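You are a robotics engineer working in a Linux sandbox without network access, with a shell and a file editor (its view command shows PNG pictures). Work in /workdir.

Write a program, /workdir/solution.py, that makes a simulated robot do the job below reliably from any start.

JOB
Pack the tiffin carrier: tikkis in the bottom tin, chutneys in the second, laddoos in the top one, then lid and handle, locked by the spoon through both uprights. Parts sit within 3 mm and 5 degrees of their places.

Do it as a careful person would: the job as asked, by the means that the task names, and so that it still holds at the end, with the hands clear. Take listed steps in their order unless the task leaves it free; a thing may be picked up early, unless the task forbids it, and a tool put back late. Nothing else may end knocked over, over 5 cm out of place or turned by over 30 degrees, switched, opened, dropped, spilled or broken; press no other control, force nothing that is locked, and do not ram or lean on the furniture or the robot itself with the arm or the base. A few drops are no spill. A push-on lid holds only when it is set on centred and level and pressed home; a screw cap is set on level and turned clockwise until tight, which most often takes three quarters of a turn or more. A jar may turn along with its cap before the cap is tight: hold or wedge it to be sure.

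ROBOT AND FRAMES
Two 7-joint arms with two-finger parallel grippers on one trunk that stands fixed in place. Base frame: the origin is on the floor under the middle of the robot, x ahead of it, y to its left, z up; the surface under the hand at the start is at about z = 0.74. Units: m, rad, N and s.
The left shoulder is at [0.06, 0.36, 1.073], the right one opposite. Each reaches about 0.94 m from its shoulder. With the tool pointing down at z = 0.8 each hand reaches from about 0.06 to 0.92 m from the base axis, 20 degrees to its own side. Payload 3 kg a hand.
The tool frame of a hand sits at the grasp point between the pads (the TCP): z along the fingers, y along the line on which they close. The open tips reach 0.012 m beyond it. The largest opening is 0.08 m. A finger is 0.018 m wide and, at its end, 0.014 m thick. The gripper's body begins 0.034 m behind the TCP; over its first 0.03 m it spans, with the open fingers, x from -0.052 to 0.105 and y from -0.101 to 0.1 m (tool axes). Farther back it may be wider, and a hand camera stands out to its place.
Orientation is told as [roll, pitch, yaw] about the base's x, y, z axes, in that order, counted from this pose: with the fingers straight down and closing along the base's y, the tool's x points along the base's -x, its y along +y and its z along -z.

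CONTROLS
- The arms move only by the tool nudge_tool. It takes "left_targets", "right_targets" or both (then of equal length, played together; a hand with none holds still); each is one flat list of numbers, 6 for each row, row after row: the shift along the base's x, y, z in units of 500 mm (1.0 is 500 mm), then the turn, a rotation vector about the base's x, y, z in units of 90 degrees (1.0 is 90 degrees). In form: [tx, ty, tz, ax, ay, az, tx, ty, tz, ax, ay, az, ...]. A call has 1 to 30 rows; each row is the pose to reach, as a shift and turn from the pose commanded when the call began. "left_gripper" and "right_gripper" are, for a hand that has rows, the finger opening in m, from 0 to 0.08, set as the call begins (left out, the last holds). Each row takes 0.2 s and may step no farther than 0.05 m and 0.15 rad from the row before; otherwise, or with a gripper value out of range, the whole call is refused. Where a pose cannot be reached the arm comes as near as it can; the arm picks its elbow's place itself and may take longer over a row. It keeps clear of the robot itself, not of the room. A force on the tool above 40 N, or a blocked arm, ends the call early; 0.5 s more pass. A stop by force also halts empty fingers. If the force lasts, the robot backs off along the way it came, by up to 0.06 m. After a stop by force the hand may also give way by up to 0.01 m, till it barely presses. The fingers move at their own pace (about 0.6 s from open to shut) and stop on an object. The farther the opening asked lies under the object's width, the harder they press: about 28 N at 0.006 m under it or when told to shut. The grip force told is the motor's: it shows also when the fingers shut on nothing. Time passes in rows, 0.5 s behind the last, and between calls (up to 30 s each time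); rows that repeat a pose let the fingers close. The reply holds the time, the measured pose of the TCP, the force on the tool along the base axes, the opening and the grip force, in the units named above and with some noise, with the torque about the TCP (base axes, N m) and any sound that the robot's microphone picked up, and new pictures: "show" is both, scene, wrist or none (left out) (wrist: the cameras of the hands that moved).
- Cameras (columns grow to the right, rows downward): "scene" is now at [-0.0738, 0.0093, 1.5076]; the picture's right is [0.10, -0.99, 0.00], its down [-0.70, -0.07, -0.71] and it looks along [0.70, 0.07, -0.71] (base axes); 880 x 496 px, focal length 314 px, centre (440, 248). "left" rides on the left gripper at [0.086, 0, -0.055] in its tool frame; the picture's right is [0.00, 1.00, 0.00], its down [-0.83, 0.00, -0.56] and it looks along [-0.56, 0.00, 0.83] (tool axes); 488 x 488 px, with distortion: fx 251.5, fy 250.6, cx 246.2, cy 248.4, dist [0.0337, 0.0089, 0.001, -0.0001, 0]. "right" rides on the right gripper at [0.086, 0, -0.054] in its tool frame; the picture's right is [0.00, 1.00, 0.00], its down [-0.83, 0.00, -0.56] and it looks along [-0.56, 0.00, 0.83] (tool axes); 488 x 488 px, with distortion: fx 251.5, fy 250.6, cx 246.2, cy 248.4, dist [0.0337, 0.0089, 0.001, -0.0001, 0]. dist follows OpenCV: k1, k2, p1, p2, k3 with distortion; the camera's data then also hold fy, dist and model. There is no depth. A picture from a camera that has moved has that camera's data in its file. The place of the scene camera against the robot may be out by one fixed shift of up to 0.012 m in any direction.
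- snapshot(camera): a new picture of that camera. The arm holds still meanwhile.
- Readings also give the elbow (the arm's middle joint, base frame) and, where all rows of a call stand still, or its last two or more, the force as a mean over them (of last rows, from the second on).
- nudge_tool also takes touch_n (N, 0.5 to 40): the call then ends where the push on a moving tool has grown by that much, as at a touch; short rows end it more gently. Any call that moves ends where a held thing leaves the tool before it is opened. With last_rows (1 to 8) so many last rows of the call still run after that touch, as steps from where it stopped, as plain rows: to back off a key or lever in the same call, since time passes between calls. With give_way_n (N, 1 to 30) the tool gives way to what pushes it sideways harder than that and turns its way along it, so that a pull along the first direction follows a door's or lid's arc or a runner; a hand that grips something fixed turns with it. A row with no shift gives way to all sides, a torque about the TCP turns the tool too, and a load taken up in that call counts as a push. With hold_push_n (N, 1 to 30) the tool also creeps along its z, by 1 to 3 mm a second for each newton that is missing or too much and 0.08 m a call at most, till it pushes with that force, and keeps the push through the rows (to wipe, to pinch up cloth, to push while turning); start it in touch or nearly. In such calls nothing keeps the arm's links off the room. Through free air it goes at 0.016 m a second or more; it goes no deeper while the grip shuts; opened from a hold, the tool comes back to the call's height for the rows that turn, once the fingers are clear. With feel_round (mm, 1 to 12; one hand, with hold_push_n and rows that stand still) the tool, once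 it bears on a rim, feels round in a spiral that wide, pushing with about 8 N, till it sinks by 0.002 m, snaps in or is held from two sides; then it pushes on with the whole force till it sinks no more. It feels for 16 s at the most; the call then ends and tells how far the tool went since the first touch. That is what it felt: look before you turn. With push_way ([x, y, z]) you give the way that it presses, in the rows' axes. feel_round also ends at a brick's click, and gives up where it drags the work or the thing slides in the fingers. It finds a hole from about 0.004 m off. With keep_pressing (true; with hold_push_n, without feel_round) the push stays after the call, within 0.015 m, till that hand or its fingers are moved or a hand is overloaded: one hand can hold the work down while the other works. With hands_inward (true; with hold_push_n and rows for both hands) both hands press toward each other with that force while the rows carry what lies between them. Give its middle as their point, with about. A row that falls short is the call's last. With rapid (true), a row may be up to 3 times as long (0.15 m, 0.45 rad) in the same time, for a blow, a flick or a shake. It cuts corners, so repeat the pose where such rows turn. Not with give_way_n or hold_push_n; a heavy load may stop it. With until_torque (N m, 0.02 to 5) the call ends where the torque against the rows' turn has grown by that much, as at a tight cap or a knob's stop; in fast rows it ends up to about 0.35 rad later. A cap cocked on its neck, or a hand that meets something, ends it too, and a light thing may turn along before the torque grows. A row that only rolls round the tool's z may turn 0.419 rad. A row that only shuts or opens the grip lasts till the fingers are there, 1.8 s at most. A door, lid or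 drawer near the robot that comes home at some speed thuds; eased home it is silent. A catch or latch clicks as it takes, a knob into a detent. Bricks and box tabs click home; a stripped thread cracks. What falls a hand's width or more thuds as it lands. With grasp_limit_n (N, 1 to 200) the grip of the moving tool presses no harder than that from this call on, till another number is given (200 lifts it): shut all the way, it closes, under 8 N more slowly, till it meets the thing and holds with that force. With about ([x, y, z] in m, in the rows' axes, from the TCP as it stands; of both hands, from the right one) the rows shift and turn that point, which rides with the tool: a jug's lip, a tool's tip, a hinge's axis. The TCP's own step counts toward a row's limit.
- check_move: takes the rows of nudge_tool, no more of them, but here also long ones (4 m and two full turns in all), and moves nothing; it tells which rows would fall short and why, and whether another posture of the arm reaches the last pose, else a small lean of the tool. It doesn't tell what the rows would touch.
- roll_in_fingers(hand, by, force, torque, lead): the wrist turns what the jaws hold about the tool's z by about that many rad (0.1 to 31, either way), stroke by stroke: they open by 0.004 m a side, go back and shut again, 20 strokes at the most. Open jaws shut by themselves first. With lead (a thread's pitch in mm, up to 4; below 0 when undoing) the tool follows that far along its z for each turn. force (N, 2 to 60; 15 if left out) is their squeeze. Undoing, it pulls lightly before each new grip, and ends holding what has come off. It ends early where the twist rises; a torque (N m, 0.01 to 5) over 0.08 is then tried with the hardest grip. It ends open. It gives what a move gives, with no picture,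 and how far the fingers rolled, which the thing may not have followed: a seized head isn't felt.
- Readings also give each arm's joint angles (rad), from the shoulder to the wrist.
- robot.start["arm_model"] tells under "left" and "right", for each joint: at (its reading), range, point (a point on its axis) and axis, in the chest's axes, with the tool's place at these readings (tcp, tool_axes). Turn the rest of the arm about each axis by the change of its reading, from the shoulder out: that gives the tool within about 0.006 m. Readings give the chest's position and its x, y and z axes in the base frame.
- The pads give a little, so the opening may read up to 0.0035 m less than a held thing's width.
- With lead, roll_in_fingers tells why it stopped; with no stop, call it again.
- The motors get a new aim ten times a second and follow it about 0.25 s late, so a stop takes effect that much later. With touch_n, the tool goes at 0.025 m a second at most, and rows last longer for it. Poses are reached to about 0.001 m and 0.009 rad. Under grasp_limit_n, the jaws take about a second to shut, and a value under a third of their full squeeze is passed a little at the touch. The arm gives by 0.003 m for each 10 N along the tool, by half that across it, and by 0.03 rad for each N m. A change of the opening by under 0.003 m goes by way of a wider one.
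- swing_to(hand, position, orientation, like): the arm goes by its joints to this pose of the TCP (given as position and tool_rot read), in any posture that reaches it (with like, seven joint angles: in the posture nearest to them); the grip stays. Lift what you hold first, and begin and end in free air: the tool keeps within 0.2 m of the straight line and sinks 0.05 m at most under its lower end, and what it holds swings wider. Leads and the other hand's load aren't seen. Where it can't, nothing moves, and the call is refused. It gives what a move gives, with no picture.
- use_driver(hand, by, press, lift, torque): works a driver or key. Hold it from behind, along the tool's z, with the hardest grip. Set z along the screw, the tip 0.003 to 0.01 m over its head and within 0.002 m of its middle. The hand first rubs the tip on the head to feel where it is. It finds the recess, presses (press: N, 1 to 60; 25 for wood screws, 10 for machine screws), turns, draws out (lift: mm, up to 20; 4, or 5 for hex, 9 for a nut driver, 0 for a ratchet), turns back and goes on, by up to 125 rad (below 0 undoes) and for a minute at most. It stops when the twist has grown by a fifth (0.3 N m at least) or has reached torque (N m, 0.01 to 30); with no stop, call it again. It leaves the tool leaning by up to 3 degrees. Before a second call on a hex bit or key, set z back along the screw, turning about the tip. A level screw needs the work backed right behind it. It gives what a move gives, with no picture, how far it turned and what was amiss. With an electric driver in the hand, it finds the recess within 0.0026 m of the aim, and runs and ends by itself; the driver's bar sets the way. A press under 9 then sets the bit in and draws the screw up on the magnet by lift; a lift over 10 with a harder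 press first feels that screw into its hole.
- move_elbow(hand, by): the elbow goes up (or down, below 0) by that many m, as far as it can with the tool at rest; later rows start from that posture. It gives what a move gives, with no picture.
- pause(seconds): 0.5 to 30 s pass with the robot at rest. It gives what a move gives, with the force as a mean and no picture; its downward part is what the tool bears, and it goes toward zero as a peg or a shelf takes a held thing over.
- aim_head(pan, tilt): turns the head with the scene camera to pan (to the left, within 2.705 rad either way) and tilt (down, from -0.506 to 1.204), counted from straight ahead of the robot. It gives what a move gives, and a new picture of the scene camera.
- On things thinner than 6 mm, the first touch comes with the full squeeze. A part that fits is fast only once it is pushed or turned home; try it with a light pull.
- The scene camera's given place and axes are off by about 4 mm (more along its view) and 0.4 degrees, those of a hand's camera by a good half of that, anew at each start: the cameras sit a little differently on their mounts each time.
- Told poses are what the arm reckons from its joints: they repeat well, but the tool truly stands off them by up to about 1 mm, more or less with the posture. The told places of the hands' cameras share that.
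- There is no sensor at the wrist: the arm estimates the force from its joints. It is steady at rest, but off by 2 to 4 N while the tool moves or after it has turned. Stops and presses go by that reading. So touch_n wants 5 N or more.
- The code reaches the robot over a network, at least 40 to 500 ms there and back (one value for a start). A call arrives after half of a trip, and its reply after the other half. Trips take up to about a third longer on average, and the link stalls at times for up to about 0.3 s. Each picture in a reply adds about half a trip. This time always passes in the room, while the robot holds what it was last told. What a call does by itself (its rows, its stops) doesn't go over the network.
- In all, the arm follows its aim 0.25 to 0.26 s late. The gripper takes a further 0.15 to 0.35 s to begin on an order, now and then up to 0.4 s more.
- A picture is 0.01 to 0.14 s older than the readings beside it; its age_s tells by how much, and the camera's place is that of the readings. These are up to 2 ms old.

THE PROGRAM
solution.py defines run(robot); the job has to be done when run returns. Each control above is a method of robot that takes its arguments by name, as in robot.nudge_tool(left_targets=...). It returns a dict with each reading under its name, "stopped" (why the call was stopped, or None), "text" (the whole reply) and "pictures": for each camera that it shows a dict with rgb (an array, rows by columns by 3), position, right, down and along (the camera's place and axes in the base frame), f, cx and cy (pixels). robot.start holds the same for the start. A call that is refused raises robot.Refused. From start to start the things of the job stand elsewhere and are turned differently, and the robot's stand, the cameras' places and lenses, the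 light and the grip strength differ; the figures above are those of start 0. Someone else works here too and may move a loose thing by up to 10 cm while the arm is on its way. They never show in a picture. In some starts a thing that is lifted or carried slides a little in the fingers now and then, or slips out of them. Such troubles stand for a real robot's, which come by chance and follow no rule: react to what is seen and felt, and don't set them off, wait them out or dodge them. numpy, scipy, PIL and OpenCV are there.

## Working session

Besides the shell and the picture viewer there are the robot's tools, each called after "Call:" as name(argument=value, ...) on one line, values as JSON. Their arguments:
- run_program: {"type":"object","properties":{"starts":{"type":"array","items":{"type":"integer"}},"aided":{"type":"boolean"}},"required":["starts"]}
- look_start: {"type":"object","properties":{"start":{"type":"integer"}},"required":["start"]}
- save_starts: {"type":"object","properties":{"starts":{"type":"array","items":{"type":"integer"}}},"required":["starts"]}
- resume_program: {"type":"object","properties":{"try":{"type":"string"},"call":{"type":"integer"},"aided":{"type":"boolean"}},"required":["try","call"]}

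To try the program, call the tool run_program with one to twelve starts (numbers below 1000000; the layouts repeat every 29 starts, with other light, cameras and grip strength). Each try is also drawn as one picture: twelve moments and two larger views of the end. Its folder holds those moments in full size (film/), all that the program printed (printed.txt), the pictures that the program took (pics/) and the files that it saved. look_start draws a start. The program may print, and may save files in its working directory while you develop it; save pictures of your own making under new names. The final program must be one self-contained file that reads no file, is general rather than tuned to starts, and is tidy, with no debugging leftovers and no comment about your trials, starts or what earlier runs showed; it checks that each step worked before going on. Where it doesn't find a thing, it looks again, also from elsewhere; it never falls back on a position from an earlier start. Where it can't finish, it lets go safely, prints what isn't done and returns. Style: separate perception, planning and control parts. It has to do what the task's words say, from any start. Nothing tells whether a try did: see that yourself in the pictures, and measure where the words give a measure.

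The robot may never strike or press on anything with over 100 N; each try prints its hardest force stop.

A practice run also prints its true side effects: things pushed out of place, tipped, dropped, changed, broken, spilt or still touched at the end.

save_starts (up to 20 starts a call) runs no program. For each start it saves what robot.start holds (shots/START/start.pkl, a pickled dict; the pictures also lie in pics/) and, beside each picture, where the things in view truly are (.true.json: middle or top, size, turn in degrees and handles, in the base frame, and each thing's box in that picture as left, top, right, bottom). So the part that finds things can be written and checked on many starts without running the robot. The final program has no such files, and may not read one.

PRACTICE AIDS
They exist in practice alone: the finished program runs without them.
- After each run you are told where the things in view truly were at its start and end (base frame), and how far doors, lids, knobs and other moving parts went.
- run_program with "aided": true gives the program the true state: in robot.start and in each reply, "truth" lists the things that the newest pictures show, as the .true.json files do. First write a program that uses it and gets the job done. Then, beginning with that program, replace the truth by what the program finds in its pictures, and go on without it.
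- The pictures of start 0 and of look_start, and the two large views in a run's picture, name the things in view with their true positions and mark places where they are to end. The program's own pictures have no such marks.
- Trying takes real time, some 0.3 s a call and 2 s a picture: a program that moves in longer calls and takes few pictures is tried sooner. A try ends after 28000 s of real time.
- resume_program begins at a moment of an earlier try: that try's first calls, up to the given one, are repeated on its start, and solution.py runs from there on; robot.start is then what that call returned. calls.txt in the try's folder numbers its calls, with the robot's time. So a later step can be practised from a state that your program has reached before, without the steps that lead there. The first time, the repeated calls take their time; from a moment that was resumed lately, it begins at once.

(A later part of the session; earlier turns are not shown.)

```bash
cd /workdir && cat build.sh && wc -l src/*.py && cat src/00_head.py src/20_camera.py src/30_shapes.py
```

```text
#!/bin/sh
cd /workdir; cat src/*.py > lib.py; python3 -c "import lib" && if [ -n "$1" ]; then cat lib.py "$@" > solution.py; fi
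   109 src/00_head.py
   405 src/20_camera.py
   280 src/30_shapes.py
   517 src/40_find.py
   387 src/50_plan.py
   172 src/60_control.py
   624 src/70_job.py
  2494 total
"""Packs a three-tin tiffin carrier with two arms.

The file has four parts: perception (pictures to poses), planning (poses to
reachable, collision-free hand poses), control (hand poses to robot calls) and
the job itself, which runs the steps in order and checks each of them.
Poses are 4x4 matrices in the base frame; units are m, rad and N.
"""
import copy
import itertools
from functools import partial

import cv2
import numpy as np
from scipy import fft, ndimage
from scipy.optimize import least_squares
from scipy.spatial import cKDTree
from scipy.spatial.transform import Rotation

# ============================================================================
# Geometry
# ============================================================================

X, Y, Z = np.eye(3)
DEG = np.pi / 180
TOOL_DOWN = np.diag([-1.0, 1.0, -1.0])


def norm(v):
    return np.sqrt(np.einsum("...i,...i", v, v))


def unit(v):
    v = np.asarray(v, float)
    return v / np.maximum(norm(v), 1e-12)[..., None]


def turn(vector):
    """Rotation matrix of a rotation vector."""
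    return Rotation.from_rotvec(vector).as_matrix()


def turn_vector(matrix):
    return Rotation.from_matrix(matrix).as_rotvec()


def turn_onto(a, b):
    """The smallest rotation that takes direction a to direction b."""
    axis = np.cross(a, b)
    if norm(axis) < 1e-9:
        return np.eye(3) if a @ b > 0 else turn(np.pi * unit(np.cross(a, X + 0.1 * Y)))
    return turn(unit(axis) * np.arctan2(norm(axis), a @ b))


def heading(angle):
    return np.stack([np.cos(angle), np.sin(angle), np.zeros_like(angle)], -1)


def bearing(v):
    return np.arctan2(v[..., 1], v[..., 0])


def wrap(angle, period=2 * np.pi):
    return (angle + period / 2) % period - period / 2


def make_pose(position=(0, 0, 0), rotation=None):
    pose = np.eye(4)
    pose[:3, 3] = position
    if rotation is not None:
        pose[:3, :3] = rotation
    return pose


def level_pose(position, yaw=0.0):
    return make_pose(position, turn(yaw * Z))


def inverse(pose):
    return make_pose(-pose[:3, :3].T @ pose[:3, 3], pose[:3, :3].T)


def apply(pose, points):
    return np.asarray(points, float) @ pose[:3, :3].T + pose[:3, 3]


def shifted(pose, shift):
    return make_pose(pose[:3, 3] + shift, pose[:3, :3])


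def stepped(pose, step):
    """The pose shifted by step[:3] and turned about its own origin by step[3:]."""
    return make_pose(pose[:3, 3] + step[:3], turn(step[3:]) @ pose[:3, :3])


def step_between(a, b):
    return np.r_[b[:3, 3] - a[:3, 3], turn_vector(b[:3, :3] @ a[:3, :3].T)]


def blend(a, b, share):
    return stepped(a, share * step_between(a, b))


def tilt_of(pose):
    return np.arccos(np.clip(pose[2, 2], -1, 1))


def flat_distance(a, b):
    return norm(a[:2, 3] - b[:2, 3])


# ============================================================================
# Perception: cameras
# ============================================================================

HAND_SILHOUETTE = [  # boxes in the tool frame: x, y beyond the finger's face, z
    ((-0.010, 0.010), (-0.001, 0.016), (-0.007, 0.013)),
    ((-0.011, 0.011), (0.006, 0.023), (-0.020, -0.005)),
    ((-0.012, 0.012), (0.004, 0.028), (-0.036, -0.018)),
]


def colour_mask(rgb, tint):
    """1 where a picture has a food's colour, 0 elsewhere, and a half on the outline between."""
    red, green, blue = np.moveaxis(cv2.GaussianBlur(rgb.astype(np.float32), (0, 0), 0.6), 2, 0)
    if tint == "green":
        excess = green - (red + blue) / 2
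        core = green - np.maximum(red, blue) > np.minimum(0.2 * green + 2, 30)
    elif tint == "red":
        excess = red - green
        core = (excess > np.minimum(0.4 * red + 3, 52)) & (green < 0.25 * red + 0.75 * blue)
    else:
        excess = red - blue
        core = (excess > 0.44 * red + 3) & (green > 0.33 * red + 0.67 * blue)
    disc = cv2.getStructuringElement(cv2.MORPH_ELLIPSE, (7, 7))
    high = cv2.blur(cv2.dilate(excess * core, disc), (3, 3)) + 4
    low = cv2.blur(np.minimum(cv2.erode(excess, disc), 0.25 * high), (3, 3))
    mask = np.clip(((excess - low) / np.maximum(high - low, 4) - 0.2) / 0.55, 0, 1)
    core = core.astype(np.uint8)
    return np.maximum(mask * cv2.dilate(core, np.ones((5, 5))), cv2.erode(core, disc))


def camera_pose(picture):
    axes = np.array([picture["right"], picture["down"], picture["along"]], float).T
    return make_pose(picture["position"], Rotation.from_matrix(axes).as_matrix())


class View:
    """One picture with its camera, and the edge maps made from it."""

    def __init__(self, picture, tool=None, opening=0.08):
        self.rgb = np.ascontiguousarray(picture["rgb"], dtype=np.uint8)
        self.size = np.array(self.rgb.shape[1::-1])
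        self.told = camera_pose(picture)
        self.focal = np.array([picture["f"], picture.get("fy", picture["f"])], float)
        self.centre = np.array([picture["cx"], picture["cy"]], float)
        self.dist = np.array(picture.get("dist", np.zeros(5)), float)
        self.tool, self.opening, self.blockers, self.mask = tool, opening, [], None
        red, green, blue = np.moveaxis(self.rgb.astype(np.float32), 2, 0)
        self.take_gradients(np.dstack([(red + green + blue) / 3, 0.6 * (red - blue),
                                       0.7 * (green - (red + blue) / 2)]))
        self.correct(np.zeros(6))

    def take_gradients(self, image):
        smooth = cv2.GaussianBlur(image.astype(np.float32), (0, 0), 0.6)
        self.gx = np.atleast_3d(cv2.Scharr(smooth, cv2.CV_32F, 1, 0) / 32)
        self.gy = np.atleast_3d(cv2.Scharr(smooth, cv2.CV_32F, 0, 1) / 32)
        self.noise, self._made = max(0.5, float(np.percentile(norm(self.gx), 40))), {}

    def correct(self, mount_error):
        """Sets the camera's true place from the told one and its mount's error."""
        self.pose = self.told @ stepped(np.eye(4), mount_error)
        self.eye, self._free, self._made = self.pose[:3, 3], None, {}

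    def tinted(self, tint):
        """The same view, bright where the picture has a food's colour and black elsewhere."""
        if tint and tint not in self._made:
            view = self._made[tint] = copy.copy(self)
            view.mask = np.uint8(255 * colour_mask(self.rgb, tint))
            view.take_gradients(view.mask)
        return self._made[tint] if tint else self

    def project(self, points):
        """Pixels of base-frame points; those behind the camera fall outside the picture."""
        local = (points - self.eye) @ self.pose[:3, :3]
        depth = np.maximum(local[..., 2], 1e-4)
        x, y = np.clip(local[..., 0] / depth, -4, 4), np.clip(local[..., 1] / depth, -4, 4)
        k1, k2, p1, p2, k3 = self.dist
        r2 = x * x + y * y
        gain = 1 + r2 * (k1 + r2 * (k2 + r2 * k3))
        bent = np.stack([x * gain + 2 * p1 * x * y + p2 * (r2 + 2 * x * x),
                         y * gain + p1 * (r2 + 2 * y * y) + 2 * p2 * x * y], -1)
        return bent * self.focal + self.centre

    def camera_rays(self, pixels):
        bent = (np.asarray(pixels, float).reshape(-1, 1, 2) - self.centre) / self.focal
        flat = cv2.undistortPoints(bent, np.eye(3), self.dist).reshape(-1, 2)
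        return unit(np.c_[flat, np.ones(len(flat))])

    def at_height(self, rays, z):
        return self.eye + rays * ((z - self.eye[2]) / rays[..., 2:])

    def rays(self, pixels):
        return self.camera_rays(pixels) @ self.pose[:3, :3].T

    def sample(self, image, pixels):
        pixels = np.asarray(pixels, np.float32)
        flat = pixels.reshape(-1, 2)
        rows = np.zeros((len(flat) // 512 + 1, 512, 2), np.float32)
        rows.reshape(-1, 2)[:len(flat)] = flat
        values = cv2.remap(image, rows, None, cv2.INTER_LINEAR)
        values = values.reshape((-1,) + image.shape[2:])[:len(flat)]
        return values.reshape(pixels.shape[:-1] + image.shape[2:])

    @property
    def free(self):
        """Mask of the pixels that the camera's own hand does not cover."""
        if self._free is None:
            self._free = np.zeros(self.rgb.shape[:2], np.uint8)
            self._free[3:-3, 3:-3] = 255
            if self.tool is not None:
                boxes = [(xs, side * (np.array(ys) + self.opening / 2), zs)
                         for xs, ys, zs in HAND_SILHOUETTE for side in (-1, 1)]
                boxes.append(((-0.02, 0.023), (-0.06, 0.06), (-0.05, -0.0325)))
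                for box in boxes:
                    corners = self.project(apply(self.tool, list(itertools.product(*box))))
                    cv2.fillConvexPoly(self._free, cv2.convexHull(corners.astype(np.int32)), 0)
        return self._free

    def shows(self, points, blockers=()):
        """Which points lie in the picture, hidden by neither a hand nor a blocker."""
        seen = self.sample(self.free, self.project(points)) > 250
        for blocker in [*self.blockers, *blockers]:
            seen &= ~blocker.hides(self.eye, points)
        return seen

    def thin_edges(self):
        """Per pixel: the strength (0 to 1) of an edge through it, and its normal's angle."""
        if "thin" not in self._made:
            xx, yy, xy = (cv2.GaussianBlur((a * b).sum(2), (0, 0), 0.5) for a, b in
                          ((self.gx, self.gx), (self.gy, self.gy), (self.gx, self.gy)))
            angle = 0.5 * np.arctan2(2 * xy, xx - yy)
            size = np.sqrt((self.gx ** 2 + self.gy ** 2).sum(2))
            pixels = np.dstack(np.meshgrid(*map(np.arange, self.size)))
            across = np.dstack([np.cos(angle), np.sin(angle)])
            crest = ((size >= self.sample(size, pixels + across))
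                     & (size >= self.sample(size, pixels - across)) & (self.free > 0))
            strength = np.clip((size - 2.5 * self.noise) / 5.0, 0, 1) * crest
            self._made["thin"] = strength.astype(np.float32), angle
        return self._made["thin"]

    def edge_rays(self, left_out=()):
        """The strength of each edge pixel below the horizon, and the rays of its two ends."""
        strength, angle = self.thin_edges()
        known = np.zeros(strength.shape, np.uint8)
        for edges in left_out:
            known[tuple(np.rint(self.project(edges[:, :3])).astype(int).T[::-1])] = 1
        marked = (strength > 0) & (cv2.dilate(known, np.ones((5, 5))) == 0)
        pixels = np.argwhere(marked)[:, ::-1]
        along = 0.5 * heading(angle[marked] + np.pi / 2)[:, :2]
        rays = np.array([self.rays(pixels - along), self.rays(pixels + along)])
        below = rays[0, :, 2] < -0.2
        return strength[marked][below], rays[:, below]

    def edge_field(self, blur):
        """Edge directions as doubled-angle vectors, spread by blur pixels."""
        if blur not in self._made:
            strength, angle = self.thin_edges()
            field = np.dstack([strength * np.cos(2 * angle), strength * np.sin(2 * angle)])
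            field = cv2.GaussianBlur(field, (0, 0), blur) * (2.5 * blur)
            self._made[blur] = field / np.maximum(1, norm(field) ** 0.5)[..., None]
        return self._made[blur]

    def normals(self, points, tangents):
        """Pixels of edge points, and the edge's normals in the picture."""
        pixels = self.project(points)
        along = unit(self.project(points + 1e-4 * tangents) - pixels)
        return pixels, np.stack([along[..., 1], -along[..., 0]], -1)

    def find_edges(self, pixels, normals, signs, reach):
        """Searches along the normals. Gives each edge's offset and a weight, 0 if none."""
        offsets = np.arange(-reach - 0.5, reach + 0.51, 0.5)
        spots = pixels[:, None] + offsets[:, None] * normals[:, None]
        along = np.stack([-normals[:, 1], normals[:, 0]], -1)[:, None]
        gx, gy = ((self.sample(g, spots + along) + self.sample(g, spots - along)) / 2
                  for g in (self.gx, self.gy))
        nx, ny = normals.T[:, :, None, None]
        across = gx * nx + gy * ny
        size = norm(across)
        before, here, after = size[:, :-2], size[:, 1:-1], size[:, 2:]
        fits = (size > 1.8 * norm(gy * nx - gx * ny)) & (across[..., 0] * signs[:, None] >= 0)
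        crest = (here >= before) & (here > after) & fits[:, 1:-1]
        merit = np.sqrt(np.clip(here - 2 * self.noise, 0, 25)) * crest
        best = np.argmax(merit * np.exp(-0.7 * (offsets[1:-1] / reach) ** 2), 1)
        before, here, after, crest = (a[np.arange(len(best)), best]
                                      for a in (before, here, after, crest))
        fine = 0.25 * (before - after) / np.minimum(before - 2 * here + after, -1e-6)
        weight = np.clip((here - 2 * self.noise) / 3.0, 0, 1) * crest
        return offsets[1:-1][best] + np.clip(fine, -0.5, 0.5), weight


# ============================================================================
# Perception: fitting edge models
# ============================================================================
# A set of edges is an array with a row per point: position, tangent and sign.
# With sign 1 the picture is brighter to the left of the tangent, with -1 to
# its right; 0 leaves it open.

def line_edges(a, b, spacing=0.002, sign=0):
    a, b = np.array(a, float), np.array(b, float)
    count = max(1, round(norm(b - a) / spacing))
    points = a + np.outer((np.arange(count) + 0.5) / count, b - a)
    return np.c_[points, np.tile(unit(b - a), (count, 1)), np.full(count, sign)]


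def chain_edges(corners, spacing=0.002, sign=0):
    return np.vstack([line_edges(a, b, spacing, sign) for a, b in zip(corners, corners[1:])])


def ring_edges(radius, z, count=120, sign=0):
    angles = np.arange(count) * 2 * np.pi / count
    return np.c_[radius * heading(angles) + z * Z, heading(angles + np.pi / 2),
                 np.full(count, sign)]


def moved_edges(pose, edges):
    return np.c_[apply(pose, edges[:, :3]), edges[:, 3:6] @ pose[:3, :3].T, edges[:, 6]]


def visible_edges(model, pose, view, blockers=()):
    """The model's edges that the view can show, in the base frame."""
    edges = moved_edges(pose, model(apply(inverse(pose), view.eye)))
    return edges[view.shows(edges[:, :3], blockers)]


def match_edges(view, edges, origin, reach):
    """Each edge point's offset in pixels, its weight, and its change per step of pose."""
    points = edges[:, :3]
    pixels, normals = view.normals(points, edges[:, 3:6])
    offsets, weights = view.find_edges(pixels, normals, edges[:, 6], reach)
    moved = view.project(points + 1e-5 * np.eye(3)[:, None]) - pixels
    slopes = (moved * normals).sum(-1).T / 1e-5
    return offsets, weights, np.c_[slopes, np.cross(points - origin, slopes)]


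def robust_step(offsets, weights, slopes, scale, away, stiffness):
    """The step that best explains the offsets, held back by a prior."""
< truncated lines 358-492 >
...spots, codes = sift.detectAndCompute(cv2.cvtColor(view.rgb, cv2.COLOR_RGB2GRAY),
                                             cv2.erode(view.free, np.ones((13, 13))))
        if len(spots) > 10:
            described.append((view, view.camera_rays([s.pt for s in spots] - np.array(0.25)), codes))
    pairs = []
    for (a, rays_a, codes_a), (b, rays_b, codes_b) in itertools.combinations(described, 2):
        matches = [(m.queryIdx, m.trainIdx) for m, n in
                   cv2.BFMatcher().knnMatch(codes_a, codes_b, k=2) if m.distance < 0.75 * n.distance]
        if len(matches) >= 8 and norm(a.eye - b.eye) > 0.03:
            first, second = np.array(matches).T
            good = np.abs(epipolar_errors(a, b, rays_a[first], rays_b[second])) < 3
            pairs.append((a, b, rays_a[first[good]], rays_b[second[good]]))
    return pairs


def calibrate_mount(views):
    """The error of one hand camera's mount, from its own finger pads and the room's features."""
    pads = [(view, *find_pads(view)) for view in views[:4]]
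    pairs = match_features(views)

    def errors(mount_error):
        for view in views:
            view.correct(mount_error)
        return np.concatenate(
            [((view.project(points) - pixels) * normals).sum(1) * 0.5
             for view, points, pixels, normals in pads]
            + [epipolar_errors(*pair) for pair in pairs]
            + [np.repeat(mount_error / MOUNT_SPREAD, 25) * 0.1])

    mount_error = least_squares(errors, np.zeros(6), loss="soft_l1", x_scale=1e-3).x
    mount_error = least_squares(errors, mount_error, loss="cauchy", f_scale=0.35, x_scale=1e-3).x
    errors(mount_error)
    return mount_error


# ============================================================================
# Perception: the shapes of the things
# ============================================================================
# Food has its origin in its middle, everything else in the middle of its
# underside. The uprights, the handle and the spoon lie along their x.

TABLE_Z, MAT_Z, REST_Z = 0.740, 0.752, 0.764
TIN_RADIUS, TIN_WALL, TIN_HEIGHT, LID_HEIGHT = 0.066, 0.0025, 0.048, 0.018
TIN_FLOOR, TIN_PITCH, FRAME_FLOOR = 0.003, 0.042, 0.003
FRAME_RADIUS, UPRIGHT_X, UPRIGHT_TOP, HOLE_Z = 0.072, 0.070, 0.168, 0.153
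GRIP_Z, GRIP_RADIUS, PLATE_HALF = 0.0385, 0.008, 0.015
STEM_HALF, STEM_WIDTH, STEM_HEIGHT = 0.0905, 0.008, 0.003
BOWL_LENGTH, BOWL_DEPTH = 0.046, 0.0055
CARD_SLOPE = np.array([np.sin(30 * DEG), 0, np.cos(30 * DEG)])
CLOCKWISE = np.array([(1, 1), (1, -1), (-1, -1), (-1, 1), (1, 1)])


def ticks(low, high, spacing):
    return np.linspace(low, high, int(np.ceil((high - low) / spacing)) + 1)


class Box:
    """A solid block between two corners."""

    def __init__(self, a, b):
        self.low, self.high = np.minimum(a, b), np.maximum(a, b)

    def hides(self, eye, points):
        sight = eye - points + 1e-12
        a, b = (self.low + 2e-4 - points) / sight, (self.high - 2e-4 - points) / sight
        return np.minimum(a, b).max(-1).clip(0) < np.maximum(a, b).min(-1).clip(None, 1)

    def skin(self, spacing=0.0015):
        axes = [ticks(low, high, spacing) for low, high in zip(self.low, self.high)]
        faces = [np.meshgrid(*[a[[0, -1]] if k == flat else a for k, a in enumerate(axes)])
                 for flat in range(3)]
        return np.vstack([np.reshape(face, (3, -1)).T for face in faces])


class Cup:
    """An upright round wall, closed by a floor at some height."""

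    def __init__(self, radius, low, high, floor, wall=0.0):
        self.radius, self.low, self.high, self.floor, self.wall = radius, low, high, floor, wall

    def hides(self, eye, points):
        sight = eye - points + 1e-12
        start, way = points[..., :2], sight[..., :2]
        a, b = (way ** 2).sum(-1), (start * way).sum(-1)
        square = b * b - a * ((start ** 2).sum(-1) - self.radius ** 2)
        share = (self.floor - points[..., 2]) / sight[..., 2]
        hidden = (share > 0) & (share < 1) & (norm(start + share[..., None] * way) < self.radius)
        for side in (-1, 1):
            share = (-b + side * np.sqrt(square.clip(0))) / a
            z = points[..., 2] + share * sight[..., 2]
            hidden |= (square > 0) & (share > 0) & (share < 1) & (z > self.low) & (z < self.high)
        return hidden

    def skin(self, spacing=0.0015):
        rings = [(r, self.floor) for r in ticks(0, self.radius, spacing)]
        rings += itertools.product({self.radius - self.wall / 2, self.radius + self.wall / 2},
                                   ticks(self.low, self.high, max(spacing, 0.005)))
        return revolved(rings, spacing)


def revolved(rings, spacing=0.003):
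    """Points on rings given as (radius, height)."""
    return np.vstack([ring_edges(r, z, int(2 * np.pi * r / spacing) + 1)[:, :3] for r, z in rings])


def outline_edges(points, eye, spacing=0.002, sign=0):
    """The outline of a convex body, given by points on it. Sign 1: it is the brighter side."""
    local = (points - eye) @ turn_onto(Z, unit(eye - points.mean(0)))
    flat = (local[:, :2] / -local[:, 2:]).astype(np.float32)
    hull = cv2.convexHull(1000 * flat, returnPoints=False).ravel()
    corners = points[np.r_[hull, hull[0]]]
    lengths = np.r_[0, np.cumsum(norm(np.diff(flat[np.r_[hull, hull[0]]], axis=0)))]
    marks = ticks(0, lengths[-1], spacing / -local[:, 2].mean())
    ends = np.stack([np.interp(marks, lengths, column) for column in corners.T], -1)
    return np.c_[(ends[1:] + ends[:-1]) / 2, unit(np.diff(ends, axis=0)),
                 np.full(len(ends) - 1, sign)]


def plate_model(chains, thickness, spacing=0.002, sign=0):
    """A plate's silhouette as a function of the eye; the plate lies to the chains' left."""
    middle = np.vstack([chain_edges(np.array(chain, float), spacing, sign) for chain in chains])
    outward = np.cross(middle[:, 3:6], thickness)

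    def silhouette(eye):
        sight, edges = eye - middle[:, :3], middle.copy()
        facing = np.sign(sight @ thickness)
        edges[:, :3] -= np.outer(facing * np.sign((outward * sight).sum(1)), thickness / 2)
        edges[:, 6] *= facing
        return edges

    return silhouette


class Shape:
    """What a kind of thing looks like and the room that it takes."""

    def __init__(self, name, solids, all_edges, tint=None):
        self.name, self.solids, self.all_edges, self.tint = name, solids, all_edges, tint
        self.skin = np.vstack([solid.skin() for solid in solids]).astype(np.float32)

    def hides(self, eye, points):
        return np.any([solid.hides(eye, points) for solid in self.solids], 0)

    def edges(self, eye):
        edges = self.all_edges(eye)
        return edges[~self.hides(eye, edges[:, :3])]

    far_edges = edges

    def cross_edges(self, eye):
        edges = self.edges(eye)
        return edges[np.abs(edges[:, 3]) < 0.8]


def tin_shape(name, height):
    rim = height - 0.0008
    rings = np.vstack([ring_edges(0.0659, rim, sign=1), ring_edges(0.0637, rim, sign=-1),
                       ring_edges(TIN_RADIUS, 0.006, 60), ring_edges(0.062, -0.0002, 60),
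                       ring_edges(0.0596, TIN_FLOOR, 60, sign=1)])

    def all_edges(eye):
        half = np.arccos(min(1, TIN_RADIUS / max(norm(eye[:2]), 1e-6)))
        sides = TIN_RADIUS * heading(bearing(eye) + np.array([-half, half] if half > 0.4 else []))
        return np.vstack([rings, *(line_edges(side + 0.008 * Z, side + height * Z, 0.004)
                                   for side in sides)])

    return Shape(name, [Cup(TIN_RADIUS - TIN_WALL / 2, 0.0, rim - 2e-4, 0.002, TIN_WALL)], all_edges)


def uprights_model(low):
    """The uprights from some height up, with their holes."""
    def model(chains, spacing):
        return plate_model([[(side * UPRIGHT_X, y, z) for y, z in chain]
                            for chain in chains for side in (-1, 1)], 0.0025 * X, spacing)

    half = 0.00915
    sides = model([[(half, low), (half, 0.145)], [(-half, 0.145), (-half, low)]], 0.004)
    tip = [(half, 0.145), (half, 0.161), (0.00375, UPRIGHT_TOP)]
    tips = model([tip + [(-y, z) for y, z in tip[::-1]], CLOCKWISE * (0.0056, 0.003) + (0, HOLE_Z)],
                 0.0015)
    return lambda eye: np.vstack([sides(eye), tips(eye)])


def frame_shape():
    rings = np.vstack([ring_edges(0.0693, 0.0055, 90), ring_edges(0.066, 0.0055, 90),
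                       ring_edges(0.0633, FRAME_FLOOR, 90)])
    posts = [Box((side * 0.06875, -half, low), (side * 0.07125, half, high)) for side in (-1, 1)
             for half, low, high in [(0.009, 0, 0.150), (0.009, 0.156, 0.161),
                                     (0.0037, 0.160, UPRIGHT_TOP)]]
    return Shape("frame", [Cup(0.068, 0, 0.005, 0.002), *posts],
                 lambda eye: np.vstack([rings, UPRIGHTS(eye)]))


def handle_shape():
    quarter = np.array([(0.080, 0.011), (0.0788, 0.0138), (0.076, 0.015)])
    outline = np.vstack([quarter, quarter[::-1] * (-1, 1), -quarter, quarter[::-1] * (1, -1),
                         quarter[:1]])
    slots = [CLOCKWISE * (0.0024, 0.0104) + (side * UPRIGHT_X, 0) for side in (-1, 1)]
    plate = plate_model([[(x, y, 0.00125) for x, y in chain] for chain in (outline, *slots)],
                        0.0025 * Z)
    grip = revolved([(GRIP_RADIUS, -0.045), (GRIP_RADIUS, 0.045)], 0.002)[:, ::-1] + GRIP_Z * Z
    solids = [Box((-0.067, -0.015, 0), (0.067, 0.015, 0.0025)),
              Box((-0.045, -0.0056, GRIP_Z - 0.0056), (0.045, 0.0056, GRIP_Z + 0.0056)),
              *(Box((side * 0.073, -0.012, 0), (side * 0.079, 0.012, 0.0025)) for side in (-1, 1))]
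    return Shape("handle", solids, lambda eye: np.vstack([plate(eye), outline_edges(grip, eye)]))


def spoon_shape():
    """The spoon; its origin is under the middle of the stem, and x points to the tip."""
    side = np.array([(0.002 - STEM_HALF, -STEM_WIDTH / 2), (STEM_HALF - 0.008, -STEM_WIDTH / 2),
                     (STEM_HALF, -0.0015)])
    stem = plate_model([[(x, y, STEM_HEIGHT / 2) for x, y in [*side, *side[::-1] * (1, -1)]]],
                       STEM_HEIGHT * Z, 0.003)
    bowl = revolved([(0.023, STEM_HEIGHT), (0.0225, 0.001), (0.016, -0.0025), (0.003, -0.005)])
    bowl = bowl * (1, 0.71, 1) - (STEM_HALF + 0.023) * X

    def all_edges(eye):
        outline = outline_edges(bowl, eye, 0.001)
        return np.vstack([stem(eye), outline[outline[:, 0] < -STEM_HALF - 0.002]])

    return Shape("spoon", [Box((-STEM_HALF, -0.004, 0), (STEM_HALF - 0.008, 0.004, STEM_HEIGHT)),
                           Box((-0.129, -0.011, 0.0005), (-0.098, 0.011, 0.0025))], all_edges)


def card_shape():
    """The standing instruction card; x points from the middle of its foot to its back."""
    rows = [line_edges(up * CARD_SLOPE - half * Y, up * CARD_SLOPE + half * Y, 0.008)
            for up, half in [(0.004, 0.21), (0.012, 0.2), (0.0995, 0.2), (0.187, 0.2)]]
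    columns = [line_edges(y * Y + 0.012 * CARD_SLOPE, y * Y + 0.27 * CARD_SLOPE, 0.008)
               for y in (-0.21, -0.201, -0.1005, 0, 0.1005, 0.201, 0.21)]
    layers = [Box((z * np.tan(30 * DEG) + 0.002, -0.209, z - 0.02), (0.16, 0.209, z))
              for z in ticks(0.02, 0.26, 0.02)]
    return Shape("card", layers, lambda eye: np.vstack(rows + columns))


def mat_shape(width, rests=()):
    """A mat, with the wooden rests that are fixed on it."""
    outline = [(0.155 * x, width / 2 * y, 0.006) for x, y in CLOCKWISE[::-1]]
    solids = [Box((x - 0.018, y - 0.004, 0), (x + 0.018, y + 0.004, REST_Z - TABLE_Z))
              for x, y in rests]
    solids.append(Box((-0.155, -width / 2, 0), (0.155, width / 2, MAT_Z - TABLE_Z)))
    return Shape("mat", solids, plate_model([outline], 0.012 * Z, 0.006, sign=-1))


class FoodShape(Shape):
    """A round piece of food, known by the outline of its coloured part."""

    def __init__(self, name, tint, height, profile, coloured_from, tilts):
        """The profile lists (radius, height) from foot to top. It may come to rest at the tilts."""
        self.radius, self.height = max(r for r, _ in profile), height
        self.coloured_from, self.tilts = coloured_from, np.array(tilts) * DEG
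        super().__init__(name, [Cup(self.radius, -height / 2, height / 2, height / 2)], None, tint)
        rings = chain_edges([(r, z, 0) for r, z in [*profile, (0, height / 2)]], 0.001)[:, :2]
        self.skin = revolved(rings, 0.0015)
        self.coloured = revolved([(r, z) for r, z in profile if z >= coloured_from])

    def edges(self, eye):
        """Seen from below, the uncoloured cup hides the far half of the coloured part's hem."""
        edges, hem = outline_edges(self.coloured, eye, 0.003, sign=1), self.coloured[0, 2]
        if eye[2] < self.coloured_from:
            edges[edges[:, 2] < hem + 1e-4, :2] *= -1
        return edges

    def far_edges(self, eye):
        """The outline without the near side, which may be lost in shadow."""
        edges = self.edges(eye)
        facing = (unit(edges[:, :3] * (1, 1, 0)) * unit(eye - edges[:, :3])).sum(1)
        return edges[facing < 0.15]


TIN, LID = tin_shape("tin", TIN_HEIGHT), tin_shape("lid", LID_HEIGHT)
UPRIGHTS = uprights_model(0.012)
FRAME, HANDLE, SPOON = frame_shape(), handle_shape(), spoon_shape()
FRAME_TOP = Shape("frame", FRAME.solids, uprights_model(0.12))
CARD = card_shape()
SPOON_RESTS, HANDLE_RESTS = [(0.113, -0.094), (0.113, 0.030)], [(0.038, -0.099), (0.038, 0.010)]
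MATS = [mat_shape(0.33, SPOON_RESTS + HANDLE_RESTS), mat_shape(0.31)]
TIKKI = FoodShape("tikki", "orange", 0.017, [
    (0.018, -0.0085), (0.0203, -0.0065), (0.0213, -0.0025), (0.0213, 0.0025), (0.0203, 0.0065),
    (0.018, 0.0085)], -1, [25])
LADDOO = FoodShape("laddoo", "orange", 0.033, [
    (0.013, -0.0163), (0.0178, -0.003), *(0.0167 * heading(np.arange(0, 90, 12) * DEG)[:, :2])],
    0, [65, 120])
CHUTNEYS = MINT, TAMARIND = [FoodShape(name, tint, 0.032, [
    (0.020, -0.016), (0.0243, 0.0055), (0.025, 0.008), (0.0245, 0.0145), (0.0232, 0.016)],
    0.005, [25, 80]) for name, tint in [("mint chutney", "green"), ("tamarind chutney", "red")]]
POT_RINGS = np.vstack([ring_edges(0.022, -0.016, 60), ring_edges(0.0245, 0.0145, 30)])
UPTURNED_POT = Shape("pot", [Cup(0.0218, -0.0158, 0.014, -0.0158)], lambda eye: POT_RINGS)

STACK = [TIN, TIN, TIN, LID, HANDLE, SPOON]
SEAT_HEIGHTS = [0.003, 0.045, 0.087, 0.129, 0.147, 0.150]
SQUARE = CLOCKWISE[:4]
MENU = [{TIKKI: 0.024 * SQUARE},  # per tin: its food, and the food's places as the card shows them
        {MINT: [(0.029, 0.0)], TAMARIND: [(-0.029, 0.0)]},
        {LADDOO: 0.0235 * SQUARE}]


class Thing:
    """A shape at a pose."""

    def __init__(self, shape, pose):
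        self.shape, self.pose = shape, pose

    @property
    def position(self):
        return self.pose[:3, 3]

    def hides(self, eye, points):
        back = inverse(self.pose)
        return self.shape.hides(apply(back, eye), apply(back, points))

    def skin(self):
        return apply(self.pose, self.shape.skin)
```

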